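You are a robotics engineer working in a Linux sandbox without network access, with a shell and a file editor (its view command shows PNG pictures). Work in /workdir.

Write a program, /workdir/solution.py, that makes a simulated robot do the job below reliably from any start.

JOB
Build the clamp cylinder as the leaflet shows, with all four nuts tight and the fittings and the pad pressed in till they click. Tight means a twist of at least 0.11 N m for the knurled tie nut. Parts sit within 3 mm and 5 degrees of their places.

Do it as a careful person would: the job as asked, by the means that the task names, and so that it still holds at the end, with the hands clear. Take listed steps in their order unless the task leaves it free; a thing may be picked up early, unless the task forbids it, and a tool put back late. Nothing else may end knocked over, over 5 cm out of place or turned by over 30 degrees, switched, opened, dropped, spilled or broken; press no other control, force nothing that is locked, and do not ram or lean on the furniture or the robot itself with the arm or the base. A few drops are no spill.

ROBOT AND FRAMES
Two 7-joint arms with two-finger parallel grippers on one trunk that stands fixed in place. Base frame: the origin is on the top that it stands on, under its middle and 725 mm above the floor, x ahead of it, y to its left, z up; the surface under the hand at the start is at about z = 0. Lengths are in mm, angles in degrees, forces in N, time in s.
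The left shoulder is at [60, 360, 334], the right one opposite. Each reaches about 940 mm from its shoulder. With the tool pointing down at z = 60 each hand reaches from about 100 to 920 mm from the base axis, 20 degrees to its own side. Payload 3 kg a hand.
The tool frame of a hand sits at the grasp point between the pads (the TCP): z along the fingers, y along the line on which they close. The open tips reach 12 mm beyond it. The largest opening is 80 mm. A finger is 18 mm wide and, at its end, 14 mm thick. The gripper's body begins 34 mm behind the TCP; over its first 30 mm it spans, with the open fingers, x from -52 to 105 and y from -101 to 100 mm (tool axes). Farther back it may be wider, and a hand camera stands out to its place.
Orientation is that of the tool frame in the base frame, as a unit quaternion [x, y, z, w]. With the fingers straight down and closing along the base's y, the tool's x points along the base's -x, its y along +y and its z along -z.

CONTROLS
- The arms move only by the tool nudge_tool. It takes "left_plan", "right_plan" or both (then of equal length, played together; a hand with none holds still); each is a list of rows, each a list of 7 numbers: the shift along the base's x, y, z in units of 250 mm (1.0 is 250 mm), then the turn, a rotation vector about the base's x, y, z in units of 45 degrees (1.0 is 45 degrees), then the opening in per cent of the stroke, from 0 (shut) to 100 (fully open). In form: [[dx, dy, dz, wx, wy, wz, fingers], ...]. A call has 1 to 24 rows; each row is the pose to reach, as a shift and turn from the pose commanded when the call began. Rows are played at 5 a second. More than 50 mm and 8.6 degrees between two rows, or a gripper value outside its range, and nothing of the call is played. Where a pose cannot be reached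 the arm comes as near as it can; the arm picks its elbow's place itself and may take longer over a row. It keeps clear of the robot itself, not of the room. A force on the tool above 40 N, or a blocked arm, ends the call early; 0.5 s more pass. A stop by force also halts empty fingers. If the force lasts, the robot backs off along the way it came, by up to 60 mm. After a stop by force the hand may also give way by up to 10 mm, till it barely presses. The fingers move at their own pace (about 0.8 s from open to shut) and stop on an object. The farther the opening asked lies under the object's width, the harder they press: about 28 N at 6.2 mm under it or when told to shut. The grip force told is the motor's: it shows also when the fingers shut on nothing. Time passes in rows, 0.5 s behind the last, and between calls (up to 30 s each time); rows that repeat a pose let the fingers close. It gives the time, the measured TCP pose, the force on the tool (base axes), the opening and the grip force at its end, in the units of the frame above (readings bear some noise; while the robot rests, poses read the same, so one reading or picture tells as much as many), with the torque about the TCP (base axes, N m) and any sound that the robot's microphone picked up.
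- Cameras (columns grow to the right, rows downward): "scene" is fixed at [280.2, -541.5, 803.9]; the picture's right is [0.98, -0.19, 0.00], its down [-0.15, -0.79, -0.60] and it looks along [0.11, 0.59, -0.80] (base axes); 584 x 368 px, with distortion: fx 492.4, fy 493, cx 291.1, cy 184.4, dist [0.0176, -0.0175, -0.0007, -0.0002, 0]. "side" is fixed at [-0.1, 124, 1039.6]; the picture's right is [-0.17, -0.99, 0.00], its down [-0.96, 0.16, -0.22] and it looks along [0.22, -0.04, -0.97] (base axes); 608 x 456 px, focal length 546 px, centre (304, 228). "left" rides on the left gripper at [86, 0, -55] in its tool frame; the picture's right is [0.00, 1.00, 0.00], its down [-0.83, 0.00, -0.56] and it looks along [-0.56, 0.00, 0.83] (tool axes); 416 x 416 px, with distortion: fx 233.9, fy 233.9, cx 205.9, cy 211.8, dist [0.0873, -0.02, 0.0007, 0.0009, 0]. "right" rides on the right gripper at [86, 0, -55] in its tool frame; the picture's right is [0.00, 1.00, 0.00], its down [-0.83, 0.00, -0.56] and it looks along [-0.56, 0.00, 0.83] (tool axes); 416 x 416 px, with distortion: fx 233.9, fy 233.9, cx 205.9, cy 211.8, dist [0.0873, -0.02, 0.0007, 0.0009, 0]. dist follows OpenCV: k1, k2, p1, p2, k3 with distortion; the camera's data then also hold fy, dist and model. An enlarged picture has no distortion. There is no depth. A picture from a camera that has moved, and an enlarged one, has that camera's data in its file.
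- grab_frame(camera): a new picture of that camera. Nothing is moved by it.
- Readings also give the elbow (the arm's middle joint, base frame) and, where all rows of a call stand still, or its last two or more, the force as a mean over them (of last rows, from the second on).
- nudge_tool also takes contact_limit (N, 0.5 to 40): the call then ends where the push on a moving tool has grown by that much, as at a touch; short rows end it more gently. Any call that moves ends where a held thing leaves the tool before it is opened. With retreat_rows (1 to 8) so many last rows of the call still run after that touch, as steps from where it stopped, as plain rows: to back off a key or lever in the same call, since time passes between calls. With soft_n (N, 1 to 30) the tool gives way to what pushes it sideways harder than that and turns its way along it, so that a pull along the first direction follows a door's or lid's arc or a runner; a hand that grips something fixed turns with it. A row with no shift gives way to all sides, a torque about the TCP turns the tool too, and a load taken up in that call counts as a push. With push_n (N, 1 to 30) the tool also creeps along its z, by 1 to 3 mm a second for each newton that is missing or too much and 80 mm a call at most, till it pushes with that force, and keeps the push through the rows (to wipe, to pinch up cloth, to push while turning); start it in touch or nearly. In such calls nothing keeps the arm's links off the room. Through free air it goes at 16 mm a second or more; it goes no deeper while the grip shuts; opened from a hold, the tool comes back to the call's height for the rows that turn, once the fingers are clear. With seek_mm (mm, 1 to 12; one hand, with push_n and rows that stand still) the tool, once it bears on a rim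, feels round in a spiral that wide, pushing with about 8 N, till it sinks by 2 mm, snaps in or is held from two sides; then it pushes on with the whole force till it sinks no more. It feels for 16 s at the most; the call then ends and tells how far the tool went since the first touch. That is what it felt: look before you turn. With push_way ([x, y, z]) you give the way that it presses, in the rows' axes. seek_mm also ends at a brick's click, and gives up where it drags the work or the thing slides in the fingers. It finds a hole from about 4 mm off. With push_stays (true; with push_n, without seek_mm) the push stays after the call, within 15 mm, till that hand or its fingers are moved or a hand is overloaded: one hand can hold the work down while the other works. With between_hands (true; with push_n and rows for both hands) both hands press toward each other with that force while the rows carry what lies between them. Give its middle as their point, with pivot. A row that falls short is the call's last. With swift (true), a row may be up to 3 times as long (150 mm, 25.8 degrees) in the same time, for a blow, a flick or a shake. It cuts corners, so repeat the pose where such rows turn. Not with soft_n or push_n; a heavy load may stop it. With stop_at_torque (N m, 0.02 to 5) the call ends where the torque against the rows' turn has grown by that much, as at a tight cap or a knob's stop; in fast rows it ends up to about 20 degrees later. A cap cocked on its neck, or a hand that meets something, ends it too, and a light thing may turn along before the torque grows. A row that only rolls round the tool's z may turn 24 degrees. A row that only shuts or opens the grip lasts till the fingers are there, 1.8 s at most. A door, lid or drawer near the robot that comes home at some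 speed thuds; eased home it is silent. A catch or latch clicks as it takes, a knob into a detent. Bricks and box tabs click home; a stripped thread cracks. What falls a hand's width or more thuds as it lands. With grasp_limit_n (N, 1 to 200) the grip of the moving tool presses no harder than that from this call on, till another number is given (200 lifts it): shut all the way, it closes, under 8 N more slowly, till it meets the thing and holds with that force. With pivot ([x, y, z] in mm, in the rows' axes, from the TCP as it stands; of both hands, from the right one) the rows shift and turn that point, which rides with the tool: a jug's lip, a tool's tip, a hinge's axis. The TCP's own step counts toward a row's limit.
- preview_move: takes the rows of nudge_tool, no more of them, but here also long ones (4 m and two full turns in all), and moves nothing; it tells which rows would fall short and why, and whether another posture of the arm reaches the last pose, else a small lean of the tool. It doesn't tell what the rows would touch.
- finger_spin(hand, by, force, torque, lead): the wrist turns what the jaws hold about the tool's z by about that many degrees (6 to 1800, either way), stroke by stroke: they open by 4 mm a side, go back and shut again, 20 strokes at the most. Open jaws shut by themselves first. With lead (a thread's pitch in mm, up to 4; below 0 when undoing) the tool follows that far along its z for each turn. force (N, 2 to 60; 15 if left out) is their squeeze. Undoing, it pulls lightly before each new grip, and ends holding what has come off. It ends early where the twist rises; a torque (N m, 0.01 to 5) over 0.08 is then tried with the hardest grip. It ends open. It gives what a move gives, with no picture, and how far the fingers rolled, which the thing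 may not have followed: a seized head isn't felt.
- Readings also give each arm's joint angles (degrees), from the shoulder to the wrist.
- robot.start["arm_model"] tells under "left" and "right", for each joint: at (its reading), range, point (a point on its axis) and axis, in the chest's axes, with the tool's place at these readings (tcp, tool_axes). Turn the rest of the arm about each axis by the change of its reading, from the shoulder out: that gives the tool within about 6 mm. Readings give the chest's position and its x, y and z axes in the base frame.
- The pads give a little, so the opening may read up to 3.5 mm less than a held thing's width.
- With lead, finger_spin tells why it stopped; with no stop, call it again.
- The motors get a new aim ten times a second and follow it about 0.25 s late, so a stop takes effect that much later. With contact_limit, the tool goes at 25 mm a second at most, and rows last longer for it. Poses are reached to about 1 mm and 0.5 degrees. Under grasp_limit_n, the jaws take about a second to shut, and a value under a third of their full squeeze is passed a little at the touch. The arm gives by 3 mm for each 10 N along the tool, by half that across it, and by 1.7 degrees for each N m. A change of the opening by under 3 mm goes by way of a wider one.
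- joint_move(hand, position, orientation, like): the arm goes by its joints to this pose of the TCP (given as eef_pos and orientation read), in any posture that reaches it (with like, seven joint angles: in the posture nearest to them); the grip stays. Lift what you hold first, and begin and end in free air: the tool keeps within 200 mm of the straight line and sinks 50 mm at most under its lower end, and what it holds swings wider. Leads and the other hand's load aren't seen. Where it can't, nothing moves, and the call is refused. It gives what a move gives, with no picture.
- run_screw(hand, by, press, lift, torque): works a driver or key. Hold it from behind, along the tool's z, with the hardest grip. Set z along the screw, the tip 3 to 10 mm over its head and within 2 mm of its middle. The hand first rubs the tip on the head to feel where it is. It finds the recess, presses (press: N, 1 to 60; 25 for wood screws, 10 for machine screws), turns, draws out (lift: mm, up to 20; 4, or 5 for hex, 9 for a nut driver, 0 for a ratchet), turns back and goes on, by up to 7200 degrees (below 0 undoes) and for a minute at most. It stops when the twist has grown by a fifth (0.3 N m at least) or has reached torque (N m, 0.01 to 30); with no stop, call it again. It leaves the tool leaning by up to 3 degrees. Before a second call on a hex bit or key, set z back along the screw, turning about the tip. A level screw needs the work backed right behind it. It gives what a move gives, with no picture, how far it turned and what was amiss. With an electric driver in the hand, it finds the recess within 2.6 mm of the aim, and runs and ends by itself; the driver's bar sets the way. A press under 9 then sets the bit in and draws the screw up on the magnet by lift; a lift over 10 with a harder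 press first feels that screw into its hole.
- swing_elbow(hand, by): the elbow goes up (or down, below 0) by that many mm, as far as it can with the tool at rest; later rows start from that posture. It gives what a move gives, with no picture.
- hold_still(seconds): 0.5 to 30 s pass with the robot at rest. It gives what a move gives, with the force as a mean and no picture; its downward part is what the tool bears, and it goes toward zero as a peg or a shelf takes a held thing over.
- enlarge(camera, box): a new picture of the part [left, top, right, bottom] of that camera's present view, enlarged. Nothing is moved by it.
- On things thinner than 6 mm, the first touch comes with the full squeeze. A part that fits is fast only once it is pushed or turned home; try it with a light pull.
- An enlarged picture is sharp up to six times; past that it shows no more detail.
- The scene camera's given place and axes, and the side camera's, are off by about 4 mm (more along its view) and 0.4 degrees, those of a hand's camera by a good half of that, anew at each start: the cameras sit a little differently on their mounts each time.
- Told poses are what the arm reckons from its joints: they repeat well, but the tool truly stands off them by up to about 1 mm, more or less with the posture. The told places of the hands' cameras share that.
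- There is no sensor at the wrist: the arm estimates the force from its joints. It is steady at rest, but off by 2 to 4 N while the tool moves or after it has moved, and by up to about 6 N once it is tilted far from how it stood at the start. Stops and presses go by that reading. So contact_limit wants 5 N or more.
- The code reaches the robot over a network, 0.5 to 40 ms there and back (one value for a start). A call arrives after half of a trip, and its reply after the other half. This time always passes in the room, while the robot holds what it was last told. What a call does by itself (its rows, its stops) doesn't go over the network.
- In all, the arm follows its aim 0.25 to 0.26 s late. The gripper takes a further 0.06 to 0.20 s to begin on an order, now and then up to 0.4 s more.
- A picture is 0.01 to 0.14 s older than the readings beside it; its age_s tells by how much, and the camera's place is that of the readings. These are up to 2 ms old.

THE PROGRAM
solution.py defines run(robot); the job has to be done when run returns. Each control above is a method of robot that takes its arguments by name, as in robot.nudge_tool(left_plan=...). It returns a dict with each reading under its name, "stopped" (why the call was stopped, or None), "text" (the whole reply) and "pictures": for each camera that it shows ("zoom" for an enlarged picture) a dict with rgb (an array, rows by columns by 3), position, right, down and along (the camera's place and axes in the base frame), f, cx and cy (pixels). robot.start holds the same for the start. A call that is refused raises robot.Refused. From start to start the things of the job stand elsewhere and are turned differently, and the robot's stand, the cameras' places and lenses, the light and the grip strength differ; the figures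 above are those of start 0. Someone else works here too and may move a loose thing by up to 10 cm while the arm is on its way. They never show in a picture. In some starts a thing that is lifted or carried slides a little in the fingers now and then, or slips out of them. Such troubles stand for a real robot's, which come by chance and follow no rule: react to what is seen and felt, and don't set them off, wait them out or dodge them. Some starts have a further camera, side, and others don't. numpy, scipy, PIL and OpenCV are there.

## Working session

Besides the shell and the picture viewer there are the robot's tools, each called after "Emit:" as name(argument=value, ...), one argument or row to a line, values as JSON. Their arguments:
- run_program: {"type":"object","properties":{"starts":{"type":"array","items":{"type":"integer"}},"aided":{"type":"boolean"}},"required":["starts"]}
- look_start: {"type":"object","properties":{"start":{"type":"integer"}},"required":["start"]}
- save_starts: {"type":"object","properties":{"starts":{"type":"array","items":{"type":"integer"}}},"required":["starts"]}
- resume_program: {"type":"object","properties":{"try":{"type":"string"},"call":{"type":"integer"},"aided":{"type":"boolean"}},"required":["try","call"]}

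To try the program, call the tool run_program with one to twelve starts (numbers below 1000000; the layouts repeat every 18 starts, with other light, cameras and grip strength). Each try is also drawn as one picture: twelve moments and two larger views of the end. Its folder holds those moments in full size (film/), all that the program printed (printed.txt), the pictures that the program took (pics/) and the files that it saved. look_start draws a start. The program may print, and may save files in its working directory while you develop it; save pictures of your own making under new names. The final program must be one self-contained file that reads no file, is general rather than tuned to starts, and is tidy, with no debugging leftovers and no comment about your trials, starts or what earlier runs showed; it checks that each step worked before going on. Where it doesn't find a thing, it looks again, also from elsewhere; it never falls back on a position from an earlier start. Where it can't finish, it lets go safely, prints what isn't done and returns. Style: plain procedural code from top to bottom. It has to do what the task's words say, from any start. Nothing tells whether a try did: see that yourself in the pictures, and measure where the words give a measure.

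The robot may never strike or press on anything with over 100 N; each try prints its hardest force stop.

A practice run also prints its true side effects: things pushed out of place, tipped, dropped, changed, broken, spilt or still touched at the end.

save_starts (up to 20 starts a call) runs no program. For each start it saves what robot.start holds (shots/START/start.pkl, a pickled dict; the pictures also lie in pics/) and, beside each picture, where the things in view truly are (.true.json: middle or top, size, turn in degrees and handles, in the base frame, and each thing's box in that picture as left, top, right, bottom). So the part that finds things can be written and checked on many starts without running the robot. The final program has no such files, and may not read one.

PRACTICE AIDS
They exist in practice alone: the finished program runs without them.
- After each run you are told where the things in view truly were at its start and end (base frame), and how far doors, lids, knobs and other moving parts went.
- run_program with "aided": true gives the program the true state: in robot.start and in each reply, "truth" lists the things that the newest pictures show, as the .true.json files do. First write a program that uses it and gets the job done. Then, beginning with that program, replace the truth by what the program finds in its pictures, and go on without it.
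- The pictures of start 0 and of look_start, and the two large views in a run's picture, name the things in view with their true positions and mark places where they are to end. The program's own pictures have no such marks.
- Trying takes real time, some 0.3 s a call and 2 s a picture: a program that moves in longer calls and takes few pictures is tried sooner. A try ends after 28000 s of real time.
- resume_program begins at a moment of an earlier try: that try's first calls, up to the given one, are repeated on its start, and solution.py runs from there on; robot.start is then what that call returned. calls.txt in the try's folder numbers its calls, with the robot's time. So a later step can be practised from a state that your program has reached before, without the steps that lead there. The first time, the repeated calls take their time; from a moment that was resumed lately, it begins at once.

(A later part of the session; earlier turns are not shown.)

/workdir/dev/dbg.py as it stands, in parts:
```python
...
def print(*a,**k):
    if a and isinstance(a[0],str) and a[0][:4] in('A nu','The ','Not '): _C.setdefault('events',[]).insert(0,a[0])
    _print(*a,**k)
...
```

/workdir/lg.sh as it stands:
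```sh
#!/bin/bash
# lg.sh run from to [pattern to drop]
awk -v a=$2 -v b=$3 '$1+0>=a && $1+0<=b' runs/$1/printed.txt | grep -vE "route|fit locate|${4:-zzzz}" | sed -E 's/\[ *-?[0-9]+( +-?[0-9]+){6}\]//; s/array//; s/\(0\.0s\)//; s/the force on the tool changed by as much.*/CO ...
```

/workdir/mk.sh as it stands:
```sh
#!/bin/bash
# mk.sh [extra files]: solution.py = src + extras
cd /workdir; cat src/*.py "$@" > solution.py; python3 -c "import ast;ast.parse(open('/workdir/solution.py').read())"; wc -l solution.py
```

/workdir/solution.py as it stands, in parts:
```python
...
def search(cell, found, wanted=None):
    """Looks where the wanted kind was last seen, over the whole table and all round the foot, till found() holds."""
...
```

View /workdir/runs/042_start150/film.png

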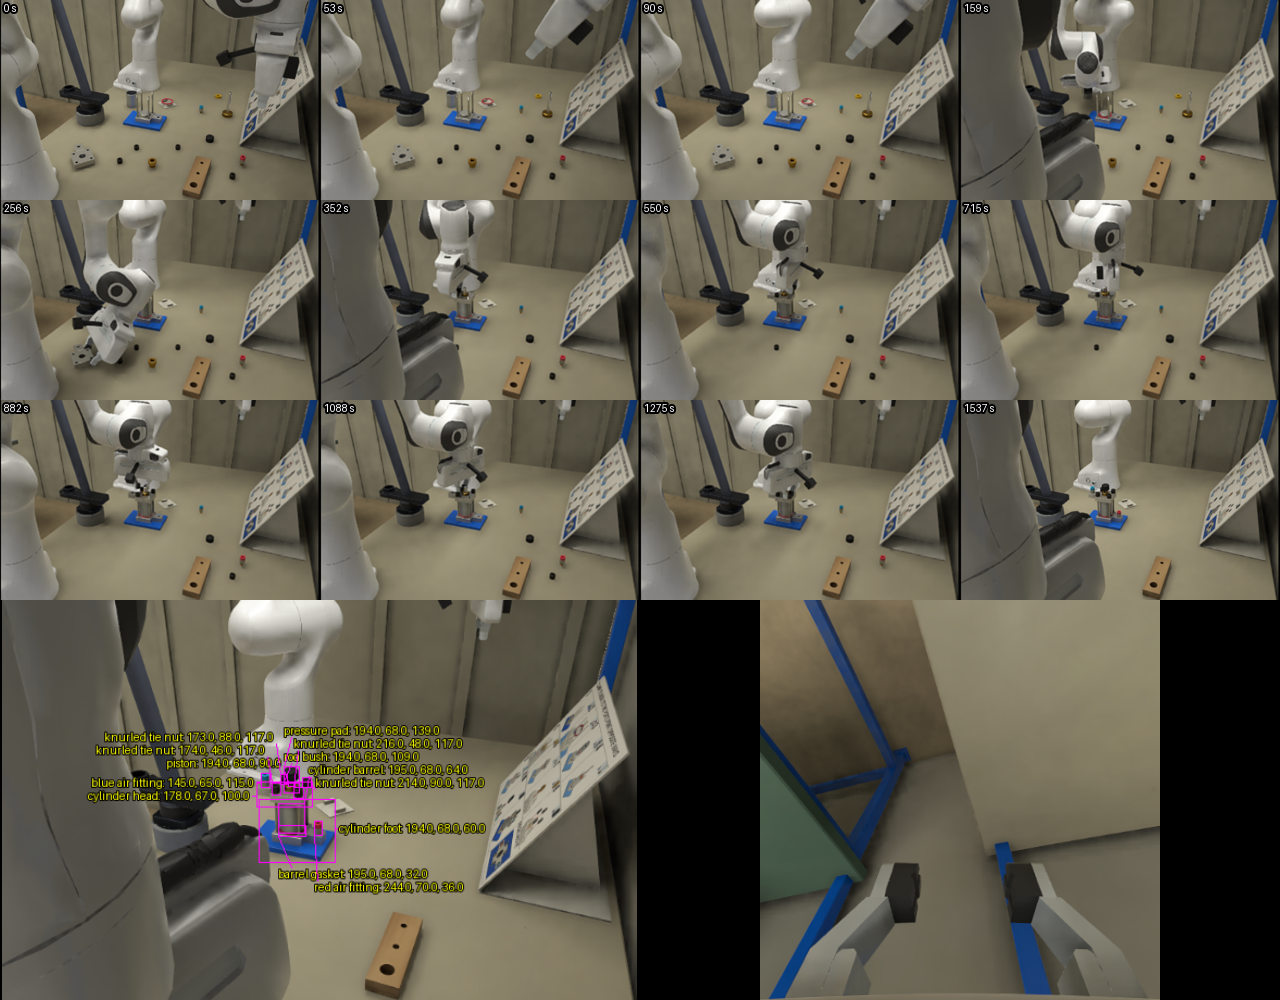

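```bash
cd /workdir && ls -t dev | head -20; ls runs | tail -45; for d in runs/039*; do echo $d; diff <(cat src/*.py) $d/solution.py | tail -60; head -c 3000 $d/printed.txt; done
```

```text
t22.py
t21.py
dbg.py
t20.py
t19.py
t18.py
src_bak_040
t17.py
e39.py
e38.py
e36.py
res.py
t16.py
t15.py
drop.py
t14.py
t13.py
t11.py
t4.py
t12.py
033_start89
034_start103
034_start105
034_start96
034_start98
035_start113
035_start114
035_start116
035_start117
035_start120
035_start121
035_start122
035_start123
036_start114
037_start114
038_start114
039_start114
040_start126
040_start127
040_start128
040_start129
040_start130
040_start131
040_start132
040_start140
041_start133
041_start134
041_start135
041_start136
041_start137
041_start138
041_start139
041_start141
041_start142
041_start143
042_start144
042_start145
042_start146
042_start147
042_start148
042_start149
042_start150
042_start151
042_start152
042_start153
runs/039_start114
> _wrap('place_foot',None,lambda c:_mark(c,'foot'))
> _wrap('go_to_nut',lambda r,*a:(r['hand'],r['half'],r['bias']),lambda c,n:_mark(c,'turning'))
> for _n in ('travel','pick_up','set_in','put_down','make_handy','run_down','tighten','find','give_back','fetch','do_step','close_in','take_hold','slide_foot','locate_foot'): _wrap(_n)
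> _wrap('look_over',None,lambda c,s:s)
> _wrap('vantage_near',lambda r,c,h,t:(step_between(t,r)[:2],round(foot_in_sight(c,h,r),2)))
> _wrap('make_handy',None,lambda c,t:_pose(t['pose']))
> _wrap('put_down',None,lambda c,h,g:_pose(g))
> _fit=fit_shape
> def fit_shape(view,shape,pose,*a,**k):
>     r=_fit(view,shape,pose,*a,**k);who=traceback.extract_stack()[-2].name
>     if who not in('<genexpr>','<listcomp>'): _p('    fit',who,'v%s'%view.get('n'),'%.2f'%r[1],step_between(pose,r[0]))
>     return r
> _print=print
> def print(*a,**k):
>     if a and isinstance(a[0],str) and a[0][:4] in('A nu','The ','Not '): _C.setdefault('events',[]).insert(0,a[0])
>     _print(*a,**k)
> _run=run
> def run(robot):
>     try: _run(robot)
>     except Exception: traceback.print_exc(file=__import__('sys').stdout);_C.setdefault('events',[]).append(traceback.format_exc()[-400:])
>     finally:
>         for v in LOG: v['rgb']=cv2.imencode('.png',v['rgb'])[1]
>         pickle.dump(LOG,open('log.pkl','wb'))
>     print(' '*1500)
>     print('END t=%.0f real=%.0f built=%d'%(_C['cell']['reading']['t'],time.time()-_T0,len(_C['cell']['built'])),_C.get('events',[])[:8])
> def resume(robot,path):
>     cell=pickle.load(open('/workdir/runs/'+path,'rb'));cell.update(robot=robot,reading=robot.start);_C['cell']=cell;return cell
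> def tru(name,above=-1): return [(t['centre'],t['yaw'],t['tilt']) for t in _C.get('truth',[]) if name in t['name'] and t['centre'][2]>above]
> def extra(r): return {k:v for k,v in r.items() if not k.startswith(('left_','right_','chest')) and k not in('text','truth','pictures','t','arm_model') and v is not None}
> def new_cell(robot):
>     return {"robot": robot, "reading": robot.start, "heard": "", "lens": robot.start.get("pictures"),
>             "arm": {hand: read_arm(robot.start, hand) for hand in HANDS},
>             "mount": dict.fromkeys(HANDS, CAMERA), "opening": dict.fromkeys(HANDS, OPEN),
>             "held": dict.fromkeys(HANDS), "table colour": {}, "things": [], "built": [], "unreached":[],"last seen":{},"mistaken":[]}
> def upgrade(cell):
>     cell['last seen']={k:(v if v.ndim==2 else shift(*v)) for k,v in cell['last seen'].items()};return cell
> def _run(robot):
>     cell=upgrade(resume(robot,'035_start114/cell_584.pkl'))
>     plan=go_to_nut(cell,cell['built'][8]);h=plan['hand']
>     M=lambda:cell['reading'][h+'_moment'][2]
>     def yaw():
>         r=robot.grab_frame(camera=h);return [t['yaw'] for t in r['truth'] if 'nut' in t['name'] and length(t['centre'][:2]-plan['axis'][:2,3])<9]
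>     for a in (46,-46): roll_through(cell,plan,23,[(a,20)]);centre_on_nut(cell,plan)
>     print('RES yaw',yaw())
>     roll_through(cell,plan,17,[(22,20),(22,0)],15);W=[]
>     for k in range(22):
>         play(cell,h,[[0,0,0,0,0,-3]]);W.append(width(cell,h))
>     print('RES widths',W,yaw());set_fingers(cell,h,20)
>     for op,th in ((20,0.1),(0,0.22)):
>         D=[]
>         for k in range(50):
>             roll_through(cell,plan,17,[(22,20),(22,op)],15)
>             r=move_to(cell,h,rolled(plan['axis'],17,-22),stop_at_torque=th)
>             D.append(th);th=max(0.02,th+(0.015 if r['stopped'] else -0.015))
>             if op==0: set_fingers(cell,h,20)
>         print('RES stair',op,'mean %.3f'%np.mean(D[8:]),[round(x,2) for x in D[::3]],yaw())
>     for pace in (15,23.5):
>         for k in range(8):
>             roll_through(cell,plan,17,[(44,20),(44,0),(44,0),(44,0),(-44,0),(-44,20)],pace)
>         print('RES fast',pace,yaw())
 833.0 go_to_nut ========== turning call 0 real 0
 833.0   route 2 (0.0s)
 834.9    #1 r nudge 2  [170.9, 82.0, 182.9] F [0.5, -1.1, 0.0] w 22.6 0.0 [ 75  -1   0 145   0  36 -62]  
 834.9     fit locate_foot v0 0.64 [-0.3  0.1 -0.1  0.   0.  -0. ]
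 834.9   fit_in_views ('[192.7  61.4  -1.4] h-177 l0', array([-0. ,  0.1, -0.2,  0. ,  0. , -0. ])) (0.1s)
 836.4    #3 r nudge 3  [171.3, 80.9, 148.8] F [0.5, -1.8, 0.4] w 22.6 0.1 [ 74   3   1 146   0  30 -62]  
 836.4     fit locate_foot v1 0.61 [0.2 0.2 0.1 0.  0.  0.1]
 836.4   fit_in_views ('[192.8  61.6  -1.4] h-177 l0', array([-0.1, -0.1, -0.1,  0. ,  0. , -0.1])) (0.2s)
 837.7    #5 r nudge 2  [170.0, 81.4, 132.9] F [0.2, -0.8, 0.2] w 22.6 0.1 [ 74   5   1 146   0  28 -61]  
 837.7   go_to_nut ('right', np.float64(46.0), np.float64(0.0)) (6.8s)
 839.3    #6 r nudge 3  [171.3, 81.8, 131.5] F [0.3, -1.9, -0.3] w 20.3 0.0 [  75    6    0  146    0   28 -108]  
 839.3     fit centre_on_nut v2 0.58 [ 0.  -0.2  0.2  0.   0.   0. ]
 839.3   centre_on_nut gap 0.24 axis [170.7  81.3 108.6] (0.8s)
 840.9    #8 r nudge 5  [170.6, 81.4, 131.5] F [0.9, -0.6, 1.3] w 20.3 0.1 [ 79   6  -3 146   0  28 -16]  
 840.9     fit centre_on_nut v3 0.57 [0.2 0.  0.1 0.  0.  0. ]
 840.9   centre_on_nut gap 0.36 axis [170.9  81.3 108.6] (0.8s)
RES yaw [178.0]
 843.7    #10 r nudge 7  [171.0, 81.6, 125.3] F [2.2, 1.4, -0.2] w 13.6 19.8 [ 77   6  -1 146   0  26 -84]  
 844.4    #11 r nudge 1  [171.1, 81.5, 125.3] F [1.4, 2.4, 0.1] w 13.6 19.8 [ 77   6  -1 146   0  26 -82]  
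 845.1    #12 r nudge 1  [171.0, 81.6, 125.3] F [2.6, 3.7, -0.5] w 13.6 20.3 [ 77   6  -1 146   0  26 -79]  
 845.8    #13 r nudge 1  [170.7, 81.7, 125.3] F [1.4, 3.4, 0.8] w 13.6 19.8 [ 77   6  -1 146   0  26 -76]  
 846.5    #14 r nudge 1  [170.6, 81.7, 125.4] F [1.6, 2.9, 0.5] w 13.9 19.9 [ 77   6  -1 146   0  26 -73]  
 847.2    #15 r nudge 1  [170.6, 81.8, 125.4] F [1.3, 3.3, 0.3] w 13.9 20.1 [ 77   6  -1 146   0  26 -70]  
 848.0    #16 r nudge 1  [170.6, 81.8, 125.4] F [1.8, 2.1, 0.5] w 14.2 19.5 [ 78   7  -2 146   0  26 -66]  
 848.7    #17 r nudge 1  [170.9, 81.6, 125.4] F [1.8, 2.9, -0.1] w 14.2 20.1 [ 78   6  -2 146   0  26 -64]  
 849.4    #18 r nudge 1  [171.1, 81.4, 125.4] F [2.0, 2.3, 1.1] w 14.2 20.1 [ 78   6  -2 146   0  26 -61]  
 850.1    #19 r nudge 1  [171.3, 81.2, 125.4] F [0.7, 0.4, 0.6] w 14.5 20.3 [ 78   7  -2 146   0  27 -58]  
 850.8    #20 r nudge 1  [171.3, 81.2, 125.4] F [-0.3, -1.5, 1.4] w 14.5 20.4 [ 78   7  -2 146   0  27 -55]  
 851.5    #21 r nudge 1  [171.2, 81.2, 125.4] F [-0.3, -2.1, 0.6] w 14.2 20.1 [ 78   7  -2 146   0  27 -52]  
 852.3    #22 r nudge 1  [171.2, 81.2, 125.4] F [-0.4, -1.4, 0.2] w 14.2 20.0 [ 79   7  -3 146   0  27 -49]  
 853.0    #23 r nudge 1  [171.2, 81.2, 125.4] F [1.5, -0.2, 0.6] w 14.2 20.3 [ 79   6  -3 146   0  26 -46]  
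 853.7    #24 r nudge 1  [171.1, 81.2, 125.4] F [0.5, -0.7, 0.0] w 13.9 20.0 [ 79   7  -3 146   0  26 -43]  
 854.4    #25 r nudge 1  [171.1, 81.2, 125.4] F [-0.5, -1.8, 1.
```

```bash
cd /workdir && python3 - <<'E'
import glob
for d in sorted(glob.glob('runs/042_*')):
    L=[l.split() for l in open(d+'/calls.txt')]
    runs=[];s=None
    for i,l in enumerate(L):
        if l[3]=='nudge_tool':
            if s is None: s=i
        else:
            if s is not None and i-s>=9: runs.append((int(L[s][0]),i-s,float(L[s][1])))
            s=None
    print(d,runs)
E
sed -n 1,60p src/20_robot.py
```

```text
runs/042_start144 [(233, 13, 361.3), (303, 15, 483.3), (498, 15, 792.6), (570, 13, 927.6)]
runs/042_start145 [(148, 9, 209.4), (244, 13, 387.0), (315, 27, 511.1), (401, 13, 677.0), (477, 17, 827.3)]
runs/042_start146 [(183, 10, 418.3), (414, 11, 846.7), (480, 13, 962.1), (553, 11, 1089.6), (624, 12, 1215.2)]
runs/042_start147 [(161, 9, 240.0), (252, 11, 384.2), (326, 11, 523.6), (398, 13, 659.5), (470, 13, 788.9)]
runs/042_start148 [(256, 11, 390.9), (325, 13, 518.6), (399, 11, 660.1), (468, 13, 788.1)]
runs/042_start149 [(269, 13, 442.5), (344, 11, 580.6), (416, 11, 710.8), (483, 11, 827.8)]
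runs/042_start150 [(273, 13, 409.0), (351, 93, 566.9), (504, 93, 904.3), (654, 93, 1228.2)]
runs/042_start151 [(294, 15, 437.7), (367, 13, 575.5), (439, 15, 711.9), (510, 13, 841.8)]
runs/042_start152 [(236, 9, 342.9), (305, 13, 462.1), (380, 13, 607.9), (457, 15, 756.2), (636, 93, 1059.6)]
runs/042_start153 [(237, 15, 364.7), (309, 25, 500.1), (391, 13, 660.3), (467, 29, 800.9)]
# ---------------------------------------------------------------- the robot

HANDS = ("left", "right")
OPEN = 80.0
STRAIGHT_ELBOW = 32.0
CAMERA = shift(85.9, 0, -54.35) @ turn(y=-34.17) @ turn(z=90)


def ask(cell, control, **arguments):
    try:
        return getattr(cell["robot"], control)(**arguments)
    except cell["robot"].Refused as refusal:
        raise Setback(f"the robot refused {control}: {refusal}") from refusal


def call(cell, control, **arguments):
    """Runs a control that moves the robot and keeps its readings."""
    reading = cell["reading"] = ask(cell, control, **arguments)
    cell["heard"] += " " + str(reading.get("heard") or "")
    return reading


def tool_pose(cell, hand):
    pose = shift(*cell["reading"][hand + "_eef_pos"])
    pose[:3, :3] = Rotation.from_quat(cell["reading"][hand + "_orientation"]).as_matrix()
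    return pose


def width(cell, hand):
    return cell["reading"][hand + "_width"]


def joints(cell, hand):
    return np.array(cell["reading"][hand + "_joint angles"])


def row(step, opening):
    step = np.r_[step, 0, 0, 0][:6]
    return [float(v) for v in (*step[:3] / 250, *step[3:] / 45, np.clip(100 * opening / OPEN, 0, 100))]


def play(cell, hand, steps, **options):
    """One call through steps that all count from the present pose; the grip stays."""
    rows = [row(step, cell["opening"][hand]) for step in steps]
    return call(cell, "nudge_tool", **{hand + "_plan": rows}, **options)


def nudge(cell, hand, step, pace=20.0, rest=0, **options):
    """A straight move by step, at most pace mm a row, with rest still rows after it."""
    step = np.r_[step, 0, 0, 0][:6]
    count = int(np.clip(np.ceil(max(length(step[:3]) / pace, length(step[3:]) / 7)), 1, 24 - rest))
    return play(cell, hand, [step * min(i + 1, count) / count for i in range(count + rest)], **options)


def set_fingers(cell, hand, opening, rows=1, **options):
    cell["opening"][hand] = opening
    return play(cell, hand, [np.zeros(3)] * rows, **options)
```

```bash
cd /workdir && grep -h "RES" runs/03[6-9]*/printed.txt | cut -c1-420 | head -50; sed -n 470,640p runs/042_start152/calls.txt | awk '{printf "%s:%s ",$2,substr($4,1,3)} END{print ""}'; ls runs/042_start152/pics | wc -l; ls runs/042_start152/pics | tail -130 | grep png | tr '\n' ' '
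```

```text
RES yaw [178.0]
RES 17 3 shut 0.168 loaded 0.222 open 0.253 [-0.05, 0.02, -0.03, -0.04, -0.08, -0.01, -0.07, -0.04, 0.0, -0.03, -0.06, 0.01] [174.0]
RES 17 7 shut 0.209 loaded 0.166 open 0.214 [-0.1, -0.05, -0.04, 0.01, -0.06, -0.03, -0.07, -0.02, -0.07, -0.02, -0.07, -0.06] [173.0]
RES pull [(20.4, 1.6), (126.0, -7.7), (127.4, -11.9), (130.3, -12.4), (142.5, 0.8), (144.8, -0.7), (146.6, -0.3), (149.4, -0.6)]
RES pull [(20.2, -0.1), (125.6, -5.9), (126.4, -10.9), (129.6, -13.3), (131.9, -13.5), (140.5, -0.2), (142.8, -1.7), (144.8, -1.1)]
RES spin 0.11 {'stopped': 'the twist at the wrist rose to the torque asked for', 'fingers rolled': 2.0, 'strokes': 2} [173.0]
RES spin 0.13 {'stopped': 'the twist at the wrist rose to the torque asked for', 'fingers rolled': 2.0, 'strokes': 2} [174.0]
RES spin 0.15 {'stopped': 'the twist at the wrist rose to the torque asked for', 'fingers rolled': 2.0, 'strokes': 2} [174.0]
RES spin 0.18 {'fingers rolled': 30.0, 'strokes': 2} [173.0]
RES yaw [178.0]
RES widths [13.6, 13.6, 13.6, 13.9, 13.9, 14.2, 14.2, 14.2, 14.5, 14.5, 14.2, 14.2, 14.2, 13.9, 13.6, 13.6, 13.6, 13.6, 13.6, 13.9, 14.2, 14.2] [176.0]
RES stair 20 mean 0.077 [0.1, 0.06, 0.04, 0.09, 0.07, 0.06, 0.02, 0.07, 0.08, 0.07, 0.08, 0.07, 0.08, 0.12, 0.11, 0.1, 0.08] [176.0]
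RES stair 0 mean 0.230 [0.22, 0.23, 0.22, 0.2, 0.22, 0.2, 0.22, 0.23, 0.25, 0.27, 0.22, 0.23, 0.22, 0.23, 0.25, 0.23, 0.19] [170.0]
RES fast 15 [169.0]
RES fast 23.5 [168.0]
786.0:nud 793.0:nud 795.7:joi 800.8:nud 802.5:joi 802.6:enl 802.7:enl 804.5:nud 804.5:enl 805.9:nud 807.2:nud 807.2:enl 808.4:nud 809.4:nud 810.5:nud 811.8:nud 813.7:nud 813.7:enl 813.9:enl 814.4:enl 815.4:enl 819.7:nud 819.8:enl 821.3:enl 824.2:nud 826.3:joi 829.2:nud 830.8:joi 830.8:enl 831.1:enl 833.2:nud 834.9:joi 834.9:enl 836.4:enl 839.0:nud 839.0:enl 839.3:enl 839.9:enl 840.5:enl 841.0:enl 841.5:enl 845.6:nud 847.3:joi 849.4:joi 851.1:nud 851.1:enl 851.3:enl 851.9:enl 852.5:enl 854.6:nud 857.3:joi 860.1:joi 862.3:nud 862.3:enl 862.7:enl 868.3:enl 873.5:enl 873.9:enl 874.9:enl 875.8:enl 876.8:enl 877.4:enl 880.9:nud 884.4:joi 887.1:joi 890.1:nud 891.7:joi 891.7:enl 892.4:enl 892.9:enl 893.5:enl 894.1:enl 897.5:nud 899.2:joi 902.0:joi 905.1:nud 906.7:joi 906.7:enl 907.6:enl 911.9:nud 911.9:enl 913.0:enl 913.6:enl 914.8:enl 917.4:nud 917.4:enl 917.8:enl 918.3:enl 918.8:enl 921.0:nud 921.0:enl 921.2:enl 922.3:enl 922.9:enl 925.0:nud 925.0:enl 925.5:enl 926.6:enl 927.3:enl 928.4:enl 929.0:enl 930.8:enl 939.8:nud 944.4:nud 946.7:joi 949.5:joi 954.3:nud 955.9:joi 956.0:enl 956.1:enl 957.9:nud 957.9:enl 959.3:nud 960.6:nud 960.7:enl 961.8:nud 965.4:nud 965.5:enl 966.2:enl 967.6:nud 967.6:enl 969.1:nud 970.7:nud 971.6:nud 972.8:nud 972.8:enl 973.4:enl 974.9:nud 975.0:enl 976.6:nud 976.6:enl 978.3:nud 980.0:nud 980.0:enl 985.1:nud 985.2:enl 989.9:nud 989.9:enl 995.1:nud 995.1:enl 999.9:nud 999.9:enl 1005.2:nud 1005.2:enl 1010.0:nud 1010.0:enl 1015.2:nud 1015.2:enl 1020.0:nud 1020.0:enl 1026.3:nud 1026.3:enl 1031.0:nud 1031.0:enl 1036.2:nud 1036.2:enl 1041.1:nud 1041.1:enl 1046.3:nud 1046.3:enl 1051.0:nud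 1051.0:enl 1056.7:nud 1056.7:enl 1058.1:nud 1058.1:enl 1059.6:nud 1061.5:nud 1064.3:nud 1066.3:nud 1069.0:nud 
650
613_zoom.png 615_zoom.png 616_zoom.png 617_zoom.png 618_zoom.png 619_zoom.png 620_zoom.png 621_zoom.png 629_zoom.png 630_zoom.png 632_zoom.png 635_zoom.png 638_zoom.png 639_zoom.png 641_zoom.png 646_zoom.png 647_zoom.png 649_zoom.png 651_zoom.png 654_zoom.png 656_zoom.png 659_zoom.png 661_zoom.png 663_zoom.png 665_zoom.png 667_zoom.png 669_zoom.png 671_zoom.png 673_zoom.png 675_zoom.png 677_zoom.png 679_zoom.png 682_zoom.png 684_zoom.png 686_zoom.png 688_zoom.png 786_zoom.png 787_zoom.png 788_zoom.png 789_zoom.png 791_zoom.png 794_zoom.png 798_zoom.png 799_zoom.png 801_zoom.png 806_zoom.png 807_zoom.png 810_zoom.png 811_zoom.png 813_zoom.png 816_zoom.png 819_zoom.png 820_zoom.png 822_zoom.png 829_zoom.png 830_zoom.png 832_zoom.png 833_zoom.png 835_zoom.png 838_zoom.png 842_zoom.png 843_zoom.png 845_zoom.png 852_zoom.png 853_zoom.png 
```

```bash
cd /workdir && cp solution.py dev/clean_042.py && ./mk.sh dev/dbg.py
```

```text
2106 solution.py
```

Emit:
run_program(
  starts=[150,152],
)

```text
start 150: the program ran to its end; ended at 1563 s after 836 calls; force stops 0; side effects: none; picture: runs/043_start150/film.png
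truly, at the start (base frame, mm): cylinder foot middle [194.0, 62.0, 60.0], turned -176.0 degrees; barrel gasket middle [222.0, 220.0, 14.0], turned -128.0 degrees; cylinder barrel middle [93.0, 155.0, 30.0], turned 106.0 degrees; piston middle [467.0, 220.0, 50.0], turned 88.0 degrees; buffer ring middle [407.0, 363.0, 5.0], turned 118.0 degrees; cylinder head middle [100.0, -195.0, 10.0], turned 139.0 degrees; rod bush middle [311.0, -150.0, 11.0], turned -91.0 degrees; knurled tie nut middle [355.0, -46.0, 7.0], turned -3.0 degrees; knurled tie nut middle [532.0, -112.0, 7.0], turned -99.0 degrees; knurled tie nut middle [217.0, -171.0, 7.0], turned -105.0 degrees; knurled tie nut middle [234.0, -96.0, 7.0], turned 94.0 degrees; red air fitting middle [550.0, -48.0, 16.0], turned -10.0 degrees; blue air fitting middle [368.0, 203.0, 16.0], turned 25.0 degrees; pressure pad middle [439.0, 34.0, 9.0], turned 38.0 degrees; cylinder leaflet middle [629.0, 250.0, 133.0], turned -90.0 degrees; fitting block middle [445.0, -150.0, 10.0], turned -90.0 degrees
truly, at the end (base frame, mm): cylinder foot middle [198.0, 73.0, 60.0], turned 174.0 degrees; barrel gasket middle [197.0, 73.0, 32.0], turned -117.0 degrees; cylinder barrel middle [198.0, 73.0, 64.0], turned 114.0 degrees; piston middle [197.0, 73.0, 90.0], turned 111.0 degrees; buffer ring middle [197.0, 74.0, 61.0], turned -155.0 degrees; cylinder head middle [182.0, 75.0, 100.0], turned 174.0 degrees; rod bush middle [197.0, 73.0, 109.0], turned -74.0 degrees; knurled tie nut middle [175.0, 54.0, 117.0], turned -8.0 degrees; knurled tie nut middle [216.0, 50.0, 117.0], turned -46.0 degrees; knurled tie nut middle [179.0, 96.0, 117.0], turned 178.0 degrees; knurled tie nut middle [220.0, 92.0, 117.0], turned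 84.0 degrees; red air fitting middle [247.0, 68.0, 36.0], turned 46.0 degrees; blue air fitting middle [148.0, 78.0, 115.0], turned 59.0 degrees; pressure pad middle [197.0, 73.0, 139.0], turned 81.0 degrees
197.0, 74.0, 147.3] F [-0.1, -0.1, -0.2] w 37.7 0.1 [ 45   8  26 137  -3  46  10]  
1555.7    #832 r nudge 3  [196.8, 74.0, 192.0] F [0.2, 0.4, -0.4] w 37.7 0.1 [ 44   2  27 136   0  53   8]  
1555.7     fit locate_foot v268 0.67 [-0.1 -0.3  0.2  0.   0.  -0.1]
1555.7   fit_in_views ('[197.1  73.4  -1.2] h174 l0', array([ 0.1,  0.1, -0.2,  0. ,  0. ,  0. ])) (0.1s)
1555.7     fit shows_on_foot v269 0.39 [-0.9 -0.3  0.2  0.   0.  -0. ]
1555.7   is_seated True (3.1s)
1555.7   route 18 (0.1s)
1560.8    #835 r nudge 18  [429.2, -631.1, 299.9] F [0.1, -0.1, -2.2] w 37.7 0.0 [ -9 -14 -26 138  -7  55 -16]  
1562.8    #836 r joint 0  [429.6, -631.2, 299.9] F [-0.6, -0.1, -0.9] w 37.7 0.1 [ 36 -35 -67 135 -35  65   6]  
                                                                                                                                                                                                                                                                                                                                                                                                                                                                                                                                                                                                                                                                                                                                                                                                                                                                                                                                                                                                                                                                                                                                                                                                                                                                                                                                                                                                                                                                                                                              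                              
END t=1563 real=3610 built=13 ['A nut is down on the head and turned with the hardest grip, but its twist could not be felt.', 'A nut is down on the head and turned with the hardest grip, but its twist could not be felt.', '130 barrel: the part is no longer where it was seen']

start 152: the program ran to its end; ended at 1284 s after 729 calls; force stops 0; side effects: none; picture: runs/043_start152/film.png
truly, at the start (base frame, mm): cylinder foot middle [434.0, 230.0, 60.0], turned -89.0 degrees; barrel gasket middle [212.0, 46.0, 14.0], turned -81.0 degrees; cylinder barrel middle [263.0, -61.0, 30.0], turned -28.0 degrees; piston middle [268.0, 242.0, 50.0], turned 107.0 degrees; buffer ring middle [347.0, 304.0, 5.0], turned 75.0 degrees; cylinder head middle [412.0, -91.0, 10.0], turned -103.0 degrees; rod bush middle [207.0, -148.0, 11.0], turned 93.0 degrees; knurled tie nut middle [337.0, -55.0, 7.0], turned 155.0 degrees; knurled tie nut middle [333.0, -212.0, 7.0], turned 140.0 degrees; knurled tie nut middle [234.0, -267.0, 7.0], turned 149.0 degrees; knurled tie nut middle [316.0, -162.0, 7.0], turned -3.0 degrees; red air fitting middle [527.0, -119.0, 16.0], turned 46.0 degrees; blue air fitting middle [339.0, -290.0, 16.0], turned -120.0 degrees; pressure pad middle [461.0, 69.0, 9.0], turned -12.0 degrees; cylinder leaflet middle [621.0, 150.0, 133.0], turned -88.0 degrees; fitting block middle [445.0, -250.0, 10.0], turned -90.0 degrees
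truly, at the end (base frame, mm): cylinder foot middle [433.0, 229.0, 60.0], turned -91.0 degrees; barrel gasket middle [433.0, 229.0, 32.0], turned -69.0 degrees; cylinder barrel middle [433.0, 230.0, 64.0], turned 22.0 degrees; piston middle [434.0, 229.0, 90.0], turned 88.0 degrees; buffer ring middle [434.0, 230.0, 61.0], turned 76.0 degrees; cylinder head middle [433.0, 213.0, 100.0], turned -91.0 degrees; rod bush middle [433.0, 230.0, 109.0], turned -97.0 degrees; knurled tie nut middle [454.0, 208.0, 117.0], turned 137.0 degrees; knurled tie nut middle [454.0, 250.0, 117.0], turned -155.0 degrees; knurled tie nut middle [412.0, 250.0, 117.0], turned 30.0 degrees; knurled tie nut middle [412.0, 208.0, 117.0], turned 61.0 degrees; red air fitting middle [434.0, 279.0, 36.0], turned -144.0 degrees; blue air fitting middle [433.0, 180.0, 115.0], turned -131.0 degrees; pressure pad middle [434.0, 229.0, 139.0], turned -13.0 degrees
 [-0.4  0.4] (17.3s)
1277.6    #724 l nudge 1  [434.7, 229.0, 147.0] F [0.4, 0.8, -0.1] w 38.5 0.1 [  9  -4   9 156   1  27 -12]  
1278.7    #725 l nudge 3  [435.0, 229.1, 192.1] F [0.0, 0.9, -1.8] w 38.5 0.1 [ 10 -12   9 155   3  36 -14]  
1278.7     fit locate_foot v283 0.65 [ 0.  -0.1 -0.2  0.   0.  -0. ]
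1278.7   fit_in_views ('[434.5 228.6  -1.4] h-91 l0', array([-0. ,  0.1,  0.1,  0. ,  0. ,  0. ])) (0.1s)
1278.7     fit shows_on_foot v284 0.48 [-0.3  0.6  0.7  0.   0.  -0. ]
1278.7   is_seated True (3.0s)
1278.7   route 10 (0.0s)
1282.1    #728 l nudge 10  [428.9, 631.8, 300.4] F [0.7, -1.0, -0.2] w 38.5 0.0 [-18 -13 -17 138  -4  55 -17]  
1284.3    #729 l joint 0  [429.4, 631.7, 300.8] F [-0.4, 0.9, 0.4] w 38.5 0.0 [ 36 -35 -67 135 -35  65   6]  
                                                                                                                                                                                                                                                                                                                                                                                                                                                                                                                                                                                                                                                                                                                                                                                                                                                                                                                                                                                                                                                                                                                                                                                                                                                                                                                                                                                                                                                                                                                                                            
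END t=1284 real=2635 built=13 ['189 head: the part lies the other way round', '249 bush: SLIDE [ 0.1 -0.1  0.9 -0.  -0.4 -0. ]', '467 nut: the part is no longer where it was seen', '1027 red fitting: the hand was stopped on its way']
```

```bash
cd /workdir; cp dev/clean_042.py solution.py; for s in 150 152; do echo == $s; python3 - <<E
import re
L=open('runs/043_start$s/printed.txt').read().splitlines()
cur=[]
for l in L:
    if 'go_to_nut (' in l:
        if cur: print(cur[0][1],''.join(c[0] for c in cur)); print('   ',cur[1][2]); print('   ',cur[-1][2])
        cur=[];print(l)
    if 'stop_at_torque' in l:
        m=re.search(r' w ([\d.]+) ([\d.]+) \[(.*?)\](.*)',l)
        cur.append(('X' if m.group(4).strip() else '.',m.group(2),l[:200]))
if cur: print(cur[0][1],''.join(c[0] for c in cur)); print('   ',cur[1][2]); print('   ',cur[-1][2])
E
done; ./lg.sh 043_start152 1015 1045 | cut -c1-220 | head -50
```

```text
== 150
 339.8   go_to_nut ('left', np.float64(46.0), np.float64(0.0)) (22.7s)
21.5 ...XXXX
     436.4    #293 l nudge 7 {'stop_at_torque': 0.18} [175.2, 38.7, 126.0] F [-2.7, 4.7, 0.0] w 13.5 22.4 [ 69  -8   0 166   0  21 -83]  
     458.9    #303 l nudge 7 {'stop_at_torque': 0.18} [174.8, 38.5, 126.3] F [-0.4, -0.6, 0.8] w 13.5 21.5 [ 63  -8   7 166   2  22 -51]  row 3 (left hand): the torque grew by the amount asked; the comman
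 510.0   go_to_nut ('right', np.float64(40.25), np.float64(-5.75)) (23.9s)
21.4 ............X.X.........................XXXX
     581.3    #370 r nudge 7 {'stop_at_torque': 0.18} [209.8, 85.4, 126.2] F [-6.3, -3.2, 2.6] w 13.5 22.2 [  35   10   34  143  -12   28 -126]  
     787.2    #454 r nudge 7 {'stop_at_torque': 0.18} [208.7, 85.0, 125.8] F [2.1, -2.7, 1.1] w 12.0 22.6 [  27   11   41  143  -15   28 -141]  row 6 (right hand): the torque grew by the amount asked; the
 845.7   go_to_nut ('right', np.float64(46.0), np.float64(0.0)) (20.6s)
21.7 .............................................
     932.1    #527 r nudge 7 {'stop_at_torque': 0.18} [177.5, 95.0, 125.6] F [-2.7, -2.3, -1.4] w 14.2 22.3 [ 38  10  35 143 -12  28 -24]  
    1141.5    #613 r nudge 7 {'stop_at_torque': 0.18} [178.2, 94.1, 126.6] F [3.0, 4.1, 1.5] w 13.5 22.5 [ 40  10  33 143 -12  28 -25]  
1171.8   go_to_nut ('right', np.float64(46.0), np.float64(0.0)) (6.8s)
22.3 .............................................
    1268.6    #683 r nudge 7 {'stop_at_torque': 0.18} [215.8, 51.5, 125.6] F [-4.2, -4.4, -0.5] w 14.2 21.8 [ 35   6  33 149  -7  26 -33]  
    1477.9    #769 r nudge 7 {'stop_at_torque': 0.18} [215.8, 51.4, 126.1] F [-1.1, -3.0, -0.2] w 13.5 21.8 [ 40   5  28 149  -6  26 -34]  
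== 152
 333.4   go_to_nut ('right', np.float64(46.0), np.float64(0.0)) (18.7s)
27.1 XX.X..X
     420.5    #258 r nudge 7 {'stop_at_torque': 0.18} [455.7, 209.4, 126.4] F [0.5, -0.6, -0.4] w 13.5 26.8 [ 55  39   0  92   0  48 -62]  row 7 (right hand): the torque grew by the amount asked; the comm
     444.2    #268 r nudge 7 {'stop_at_torque': 0.18} [455.0, 209.2, 126.5] F [-0.4, -0.5, -0.7] w 13.5 26.4 [ 48  39   8  92  -7  48 -96]  row 2 (right hand): the torque grew by the amount asked; the com
 541.9   go_to_nut ('left', np.float64(46.0), np.float64(0.0)) (7.8s)
27.6 .XXXX
     623.2    #363 l nudge 7 {'stop_at_torque': 0.18} [412.9, 250.2, 126.5] F [1.2, -0.9, -0.1] w 13.5 27.2 [ 27  -4 -11 161  -2  22 -21]  row 4 (left hand): the torque grew by the amount asked; the comma
     636.6    #369 l nudge 7 {'stop_at_torque': 0.18} [412.3, 250.5, 126.3] F [0.9, -0.8, -0.1] w 13.5 27.0 [ 24  -4  -7 161  -1  22 -19]  row 4 (left hand): the torque grew by the amount asked; the comma
 679.9   go_to_nut ('right', np.float64(46.0), np.float64(0.0)) (17.3s)
27.0 X...X.X....X..X..XX.X
     766.8    #437 r nudge 7 {'stop_at_torque': 0.18} [412.4, 208.9, 126.9] F [-2.2, 2.4, -0.7] w 14.0 27.2 [59 35 -1 99  1 45 33]  
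     862.7    #475 r nudge 7 {'stop_at_torque': 0.18} [411.2, 208.7, 126.7] F [-0.8, 0.7, -0.2] w 14.0 26.7 [48 35 11 99 -8 46  0]  row 2 (right hand): the torque grew by the amount asked; the commanded p
 911.0   go_to_nut ('left', np.float64(46.0), np.float64(0.0)) (14.8s)
26.5 XX..XX
     991.1    #543 l nudge 7 {'stop_at_torque': 0.18} [454.1, 250.0, 126.0] F [-0.3, 0.1, 0.8] w 13.5 27.0 [   7    1    7  154    0   24 -118]  row 5 (left hand): the torque grew by the amount asked; the
    1010.2    #551 l nudge 7 {'stop_at_torque': 0.18} [455.0, 250.0, 126.0] F [0.0, 1.0, -0.6] w 13.5 26.8 [   7    1    8  154    0   24 -119]  row 5 (left hand): the torque grew by the amount asked; the
1018.2 #554 l nudge 10 [524.1, -121.7, 107.1] F [-1.9, -0.9, 1.3] w 26.5 0.0 
1018.2 fit close_in v218 0.73 [ 1.7 -1.1 0. 0. 0. -0. ]
1018.2 fit_in_views ('[ 527.1 -119.7 0. ] h-110 l0', ([ 0., -0., 0., 0., 0., 0.])) 
1020.0 #557 l nudge 5 [527.1, -122.3, 52.7] F [-0.7, -1.8, 1.8] w 26.5 0.0 
1020.0 fit close_in v219 0.64 [-0.1 -0. 0. 0. 0. -0. ]
1020.0 fit_in_views ('[ 527. -119.7 0. ] h-110 l0', ([ 0., -0., 0., 0., 0., 0.])) 
1021.8 #559 l nudge 6 {'cl': 8} [525.5, -122.8, 27.5] F [-1.3, -1.8, 1.0] w 26.5 0.1 
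1023.1 #560 l nudge 2 [525.5, -122.8, 27.6] F [-1.1, -1.5, 1.4] w 13.8 26.6 
1023.1 forget red fitting 
1023.1 fit check_grip v220 0.65 [ 3. 0. -1.5 -0. -1.5 0. ]
1024.3 #562 l nudge 3 [525.0, -122.2, 57.8] F [-1.4, -1.3, -1.0] w 13.8 27.1 
1024.3 vantage_near (([0., 0.]), np.float64(0.94)) (0.1s)
1027.1 #563 l nudge 24 [531.2, -81.9, 160.6] F [-0.1, -0.5, 0.6] w 0.0 21.1 thud row 9: the held thing left the tool; the commanded pose is now the measured one
1027.1 !! Setback in travel: the hand was stopped on its way
1028.0 #564 l nudge 1 [529.4, -83.8, 160.4] F [-0.5, -1.8, 0.3] w 20.0 0.1 
1029.2 #565 l nudge 3 [529.1, -83.5, 204.8] F [-1.1, -0.3, 0.8] w 20.0 0.1 
1029.2 add_part ========== red fitting call 565 real 2172
1029.2 look_over [ 529.1 -100.8 80.3]
1030.6 #566 l nudge 3 [529.3, -88.0, 191.9] F [-0.9, -0.3, -0.3] w 20.0 0.1 
1030.6 find_leaflet (0.0, False) 
1030.6 recognise v222 ['red fitting'] [0] -> ('red fitting', 0.51, '[ 535.8 -125.3 7.6] h-12 l90') (0.8s)
1035.6 #569 l nudge 13 [470.3, 299.2, 389.4] F [-0.7, 1.5, -0.1] w 20.0 0.1 
1035.6 find_leaflet (np.float32(0.49), '[528.1 141.3 0. ] h2 l56') (1.3s)
1035.6 recognise v224 ['pad'] [0] -> None (0.6s)
1040.1 #572 l nudge 9 [428.8, 631.7, 300.3] F [-0.5, -0.5, -0.3] w 20.0 0.0 
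1042.1 #573 l joint 0 [429.8, 631.2, 300.2] F [-1.3, 0.3, 0.1] w 20.0 0.0 
1044.1 #574 r joint 0 [428.7, -630.9, 300.4] F [2.0, 1.7, 0.3] w 20.0 0.0 
```

```bash
cd /workdir && top -bn1 | head -12; grep -h "=====" runs/043_start150/printed.txt | cut -c1-80; grep -h "=====" runs/041_start133/printed.txt | cut -c1-80; python3 -c "
import time,numpy as np
t=time.time();a=np.random.rand(1500,1500);a@a;s=sum(i*i for i in range(5000000));print(time.time()-t)"; ./lg.sh 043_start150 920 975 | cut -c1-200; ./lg.sh 043_start150 740 795 | cut -c1-200; df -h /workdir | tail -1
```

```text
top - 06:27:37 up 17:16,  0 users,  load average: 0.25, 0.11, 0.05
Tasks: 80 total, 1 running, 79 sleep, 0 d-sleep, 0 stopped, 0 zombie
%Cpu(s):  2.4 us,  2.4 sy,  0.0 ni, 90.5 id,  0.0 wa,  0.0 hi,  0.0 si,  4.8 st 
MiB Mem :   3984.7 total,   3473.0 free,    385.6 used,    392.4 buff/cache     
MiB Swap:      0.0 total,      0.0 free,      0.0 used.   3599.1 avail Mem 

  PID USER      PR  NI    VIRT    RES    SHR S  %CPU  %MEM     TIME+ COMMAND
    1 root      10 -10   67200  14284   9928 S   0.0   0.4   4:17.10 process_a+
    2 root      20   0       0      0      0 S   0.0   0.0   0:00.02 kthreadd
    3 root      20   0       0      0      0 S   0.0   0.0   0:00.00 pool_work+
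    4 root       0 -20       0      0      0 I   0.0   0.0   0:00.00 kworker/R+
    5 root       0 -20       0      0      0 I   0.0   0.0   0:00.00 kworker/R+
  89.8 place_foot ========== foot call 66 real 188
  89.8 add_part ========== gasket call 66 real 193
 122.0 add_part ========== barrel call 88 real 233
 131.0 add_part ========== barrel call 96 real 247
 193.4 add_part ========== piston call 133 real 329
 218.2 add_part ========== buffer ring call 154 real 373
 246.7 add_part ========== head call 178 real 424
 279.3 add_part ========== bush call 201 real 479
 300.9 add_part ========== nut call 221 real 522
 320.1 go_to_nut ========== turning call 242 real 562
 462.5 add_part ========== nut call 305 real 859
 486.5 go_to_nut ========== turning call 328 real 912
 790.2 add_part ========== nut call 456 real 1688
 827.6 go_to_nut ========== turning call 481 real 1747
1144.3 add_part ========== nut call 615 real 2547
1167.2 go_to_nut ========== turning call 636 real 2591
1480.7 add_part ========== red fitting call 771 real 3444
1507.5 add_part ========== blue fitting call 791 real 3499
1530.7 add_part ========== pad call 811 real 3549
 100.5 place_foot ========== foot call 75 real 419
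 128.3 add_part ========== gasket call 92 real 467
 153.5 add_part ========== barrel call 114 real 509
 183.1 add_part ========== piston call 136 real 557
 218.4 add_part ========== buffer ring call 161 real 608
 243.1 add_part ========== head call 184 real 655
 268.2 add_part ========== bush call 205 real 698
 289.7 add_part ========== nut call 227 real 742
 315.5 go_to_nut ========== turning call 249 real 797
 433.5 add_part ========== nut call 304 real 1083
 465.7 go_to_nut ========== turning call 328 real 1185
 570.0 add_part ========== nut call 378 real 1459
 596.8 go_to_nut ========== turning call 400 real 1522
 718.6 add_part ========== nut call 455 real 1770
 742.7 go_to_nut ========== turning call 476 real 1813
 856.4 add_part ========== red fitting call 527 real 2037
 890.0 add_part ========== blue fitting call 550 real 2092
 916.2 add_part ========== pad call 572 real 2133
0.4225776195526123
 922.4 #520 r nudge 22 [176.9, 94.5, 131.1] F [0.5, 0.2, -0.4] w 19.5 0.2 
 922.4 fit centre_on_nut v211 0.52 [ 0.5 -0. -0. 0. 0. 0. ]
 922.4 centre_on_nut gap -0.21 axis [177.7 94.8 108.8] (1.0s)
 923.8 #522 r nudge 4 [177.8, 95.5, 131.8] F [-0.6, 0.2, -0.7] w 19.5 0.0 
 923.8 fit centre_on_nut v212 0.57 [0. 0. 0.7 0. 0. 0. ]
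 923.8 centre_on_nut gap 0.51 axis [177.7 94.8 108.8] (1.0s)
 925.5 #524 r nudge 3 [177.5, 94.2, 125.9] F [0.2, 1.7, 0.1] w 14.2 21.6 
 927.4 #525 r nudge 7 {'stop_at_torque': 0.18} [177.5, 94.9, 125.6] F [1.2, 3.3, 0.1] w 14.2 21.7 
 930.2 #526 r nudge 7 [177.7, 94.4, 125.9] F [-0.2, -0.5, -0.8] w 14.2 21.7 
 932.1 #527 r nudge 7 {'stop_at_torque': 0.18} [177.5, 95.0, 125.6] F [-2.7, -2.3, -1.4] w 14.2 22.3 
 935.0 #528 r nudge 7 [178.1, 94.0, 126.2] F [-1.9, -1.5, -0.5] w 14.2 21.9 
 936.9 #529 r nudge 7 {'stop_at_torque': 0.18} [177.1, 95.3, 125.7] F [-3.0, -2.4, 0.9] w 14.2 22.1 
 939.8 #530 r nudge 7 [178.1, 94.1, 125.5] F [0.3, -1.8, -1.2] w 14.2 22.2 
 941.7 #531 r nudge 7 {'stop_at_torque': 0.18} [177.3, 95.1, 125.7] F [-1.5, -2.0, 0.6] w 14.2 21.9 
 944.7 #532 r nudge 7 [177.9, 94.2, 126.2] F [-1.8, -3.1, -0.4] w 14.1 21.9 
 946.6 #533 r nudge 7 {'stop_at_torque': 0.18} [177.1, 95.7, 125.6] F [-1.9, -0.7, 0.1] w 14.1 22.7 
 949.3 #534 r nudge 7 [178.6, 94.1, 126.0] F [-1.2, -2.4, 0.4] w 14.1 22.2 
 951.6 #535 r nudge 7 {'stop_at_torque': 0.18} [177.4, 95.7, 125.5] F [-3.4, -0.5, -0.2] w 14.1 21.8 
 954.7 #536 r nudge 7 [177.9, 94.5, 126.7] F [-1.1, 0.7, -1.0] w 14.1 22.3 
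 956.7 #537 r nudge 7 {'stop_at_torque': 0.18} [177.6, 94.6, 125.9] F [-3.8, -4.5, 2.9] w 14.1 22.6 
 959.4 #538 r nudge 7 [178.0, 94.7, 125.1] F [-0.6, -2.9, -0.9] w 14.1 22.2 
 961.3 #539 r nudge 7 {'stop_at_torque': 0.18} [177.6, 95.2, 125.1] F [-3.6, -1.8, -1.0] w 14.1 21.6 
 964.0 #540 r nudge 7 [177.6, 94.9, 126.9] F [-1.7, -0.6, 0.4] w 14.0 21.9 
 965.9 #541 r nudge 7 {'stop_at_torque': 0.18} [177.6, 95.3, 126.0] F [-3.7, -2.0, 2.9] w 14.1 21.4 
 968.8 #542 r nudge 7 [178.2, 94.4, 125.3] F [2.0, 0.2, -1.1] w 14.1 21.9 
 970.8 #543 r nudge 7 {'stop_at_torque': 0.18} [177.6, 95.2, 125.3] F [-0.1, 1.9, -0.6] w 14.1 22.0 
 973.5 #544 r nudge 7 [177.7, 94.7, 126.7] F [0.9, 0.3, -0.9] w 14.0 22.3 
 740.1 #435 r nudge 7 [213.5, 84.8, 126.2] F [2.4, -1.6, -0.5] w 13.5 21.4 
 742.4 #436 r nudge 7 {'stop_at_torque': 0.18} [210.6, 86.8, 126.2] F [-3.6, 2.2, 1.5] w 13.5 22.1 
 745.1 #437 r nudge 7 [213.6, 84.0, 125.4] F [1.1, -1.0, -0.3] w 13.5 21.3 
 747.4 #438 r nudge 7 {'stop_at_torque': 0.18} [210.4, 86.5, 125.6] F [-4.2, 3.3, -0.2] w 13.5 22.0 
 750.5 #439 r nudge 7 [213.5, 84.4, 126.3] F [2.0, -0.9, 0.5] w 13.5 22.3 
 753.0 #440 r nudge 7 {'stop_at_torque': 0.18} [210.5, 87.0, 126.0] F [-0.2, 3.4, -0.5] w 13.5 22.3 
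 756.1 #441 r nudge 7 [213.5, 83.9, 125.7] F [1.6, -0.7, 0.6] w 13.5 21.9 
 758.4 #442 r nudge 7 {'stop_at_torque': 0.18} [209.8, 86.6, 125.5] F [-5.2, 3.4, 0.8] w 13.4 21.9 
 761.1 #443 r nudge 7 [213.8, 83.9, 125.8] F [1.6, -2.3, 0.3] w 13.5 22.2 
 763.0 #444 r nudge 7 {'stop_at_torque': 0.18} [210.3, 86.7, 126.0] F [-3.3, 1.9, 0.2] w 13.5 21.7 
 765.9 #445 r nudge 7 [213.8, 84.5, 126.4] F [2.0, -2.1, 0.3] w 13.4 22.5 
 768.7 #446 r nudge 7 {'stop_at_torque': 0.18} [210.2, 87.0, 126.3] F [-4.2, 2.9, -0.9] w 13.5 22.0 
 771.6 #447 r nudge 7 [213.6, 83.7, 125.4] F [-0.2, 0.4, 0.2] w 13.4 21.9 
 772.6 #448 r nudge 7 {'stop_at_torque': 0.18} [212.2, 82.8, 125.6] F [-0.9, -2.7, 0.5] w 13.5 21.6 row 3: the torque grew by the amount asked; the commanded pose is now 
 775.9 #449 r nudge 9 [214.3, 86.7, 126.6] F [3.7, 1.6, 1.3] w 13.4 22.3 
 777.6 #450 r nudge 7 {'stop_at_torque': 0.18} [208.8, 85.7, 126.5] F [1.1, -0.2, 0.7] w 12.3 21.7 row 6: the torque grew by the amount asked; the commanded pose is now t
 780.8 #451 r nudge 8 [214.6, 87.0, 126.4] F [5.6, 5.2, -1.2] w 13.4 21.8 
 782.4 #452 r nudge 7 {'stop_at_torque': 0.18} [209.1, 85.5, 127.1] F [0.7, -2.2, 2.5] w 12.0 22.0 row 6: the torque grew by the amount asked; the commanded pose is now t
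 785.6 #453 r nudge 8 [213.9, 87.3, 126.4] F [5.0, 6.4, -0.5] w 13.4 21.9 
 787.2 #454 r nudge 7 {'stop_at_torque': 0.18} [208.7, 85.0, 125.8] F [2.1, -2.7, 1.1] w 12.0 22.6 row 6: the torque grew by the amount asked; the commanded pose is now t
 788.9 #455 r nudge 4 [212.7, 86.0, 125.3] F [1.7, 0.0, 0.1] w 19.9 0.5 
 790.2 #456 r nudge 4 [210.9, 85.1, 170.4] F [0.7, 0.8, -0.5] w 19.7 0.1 
 790.2 add_part ========== nut call 456 real 1688
 790.2 plan_transfer ('left', 25, 'tilt 24', '[ 216.1 -170.1 0. ] h-0 l0') (2.8s)
/dev/vda        252G   13G   69G  16% /
```

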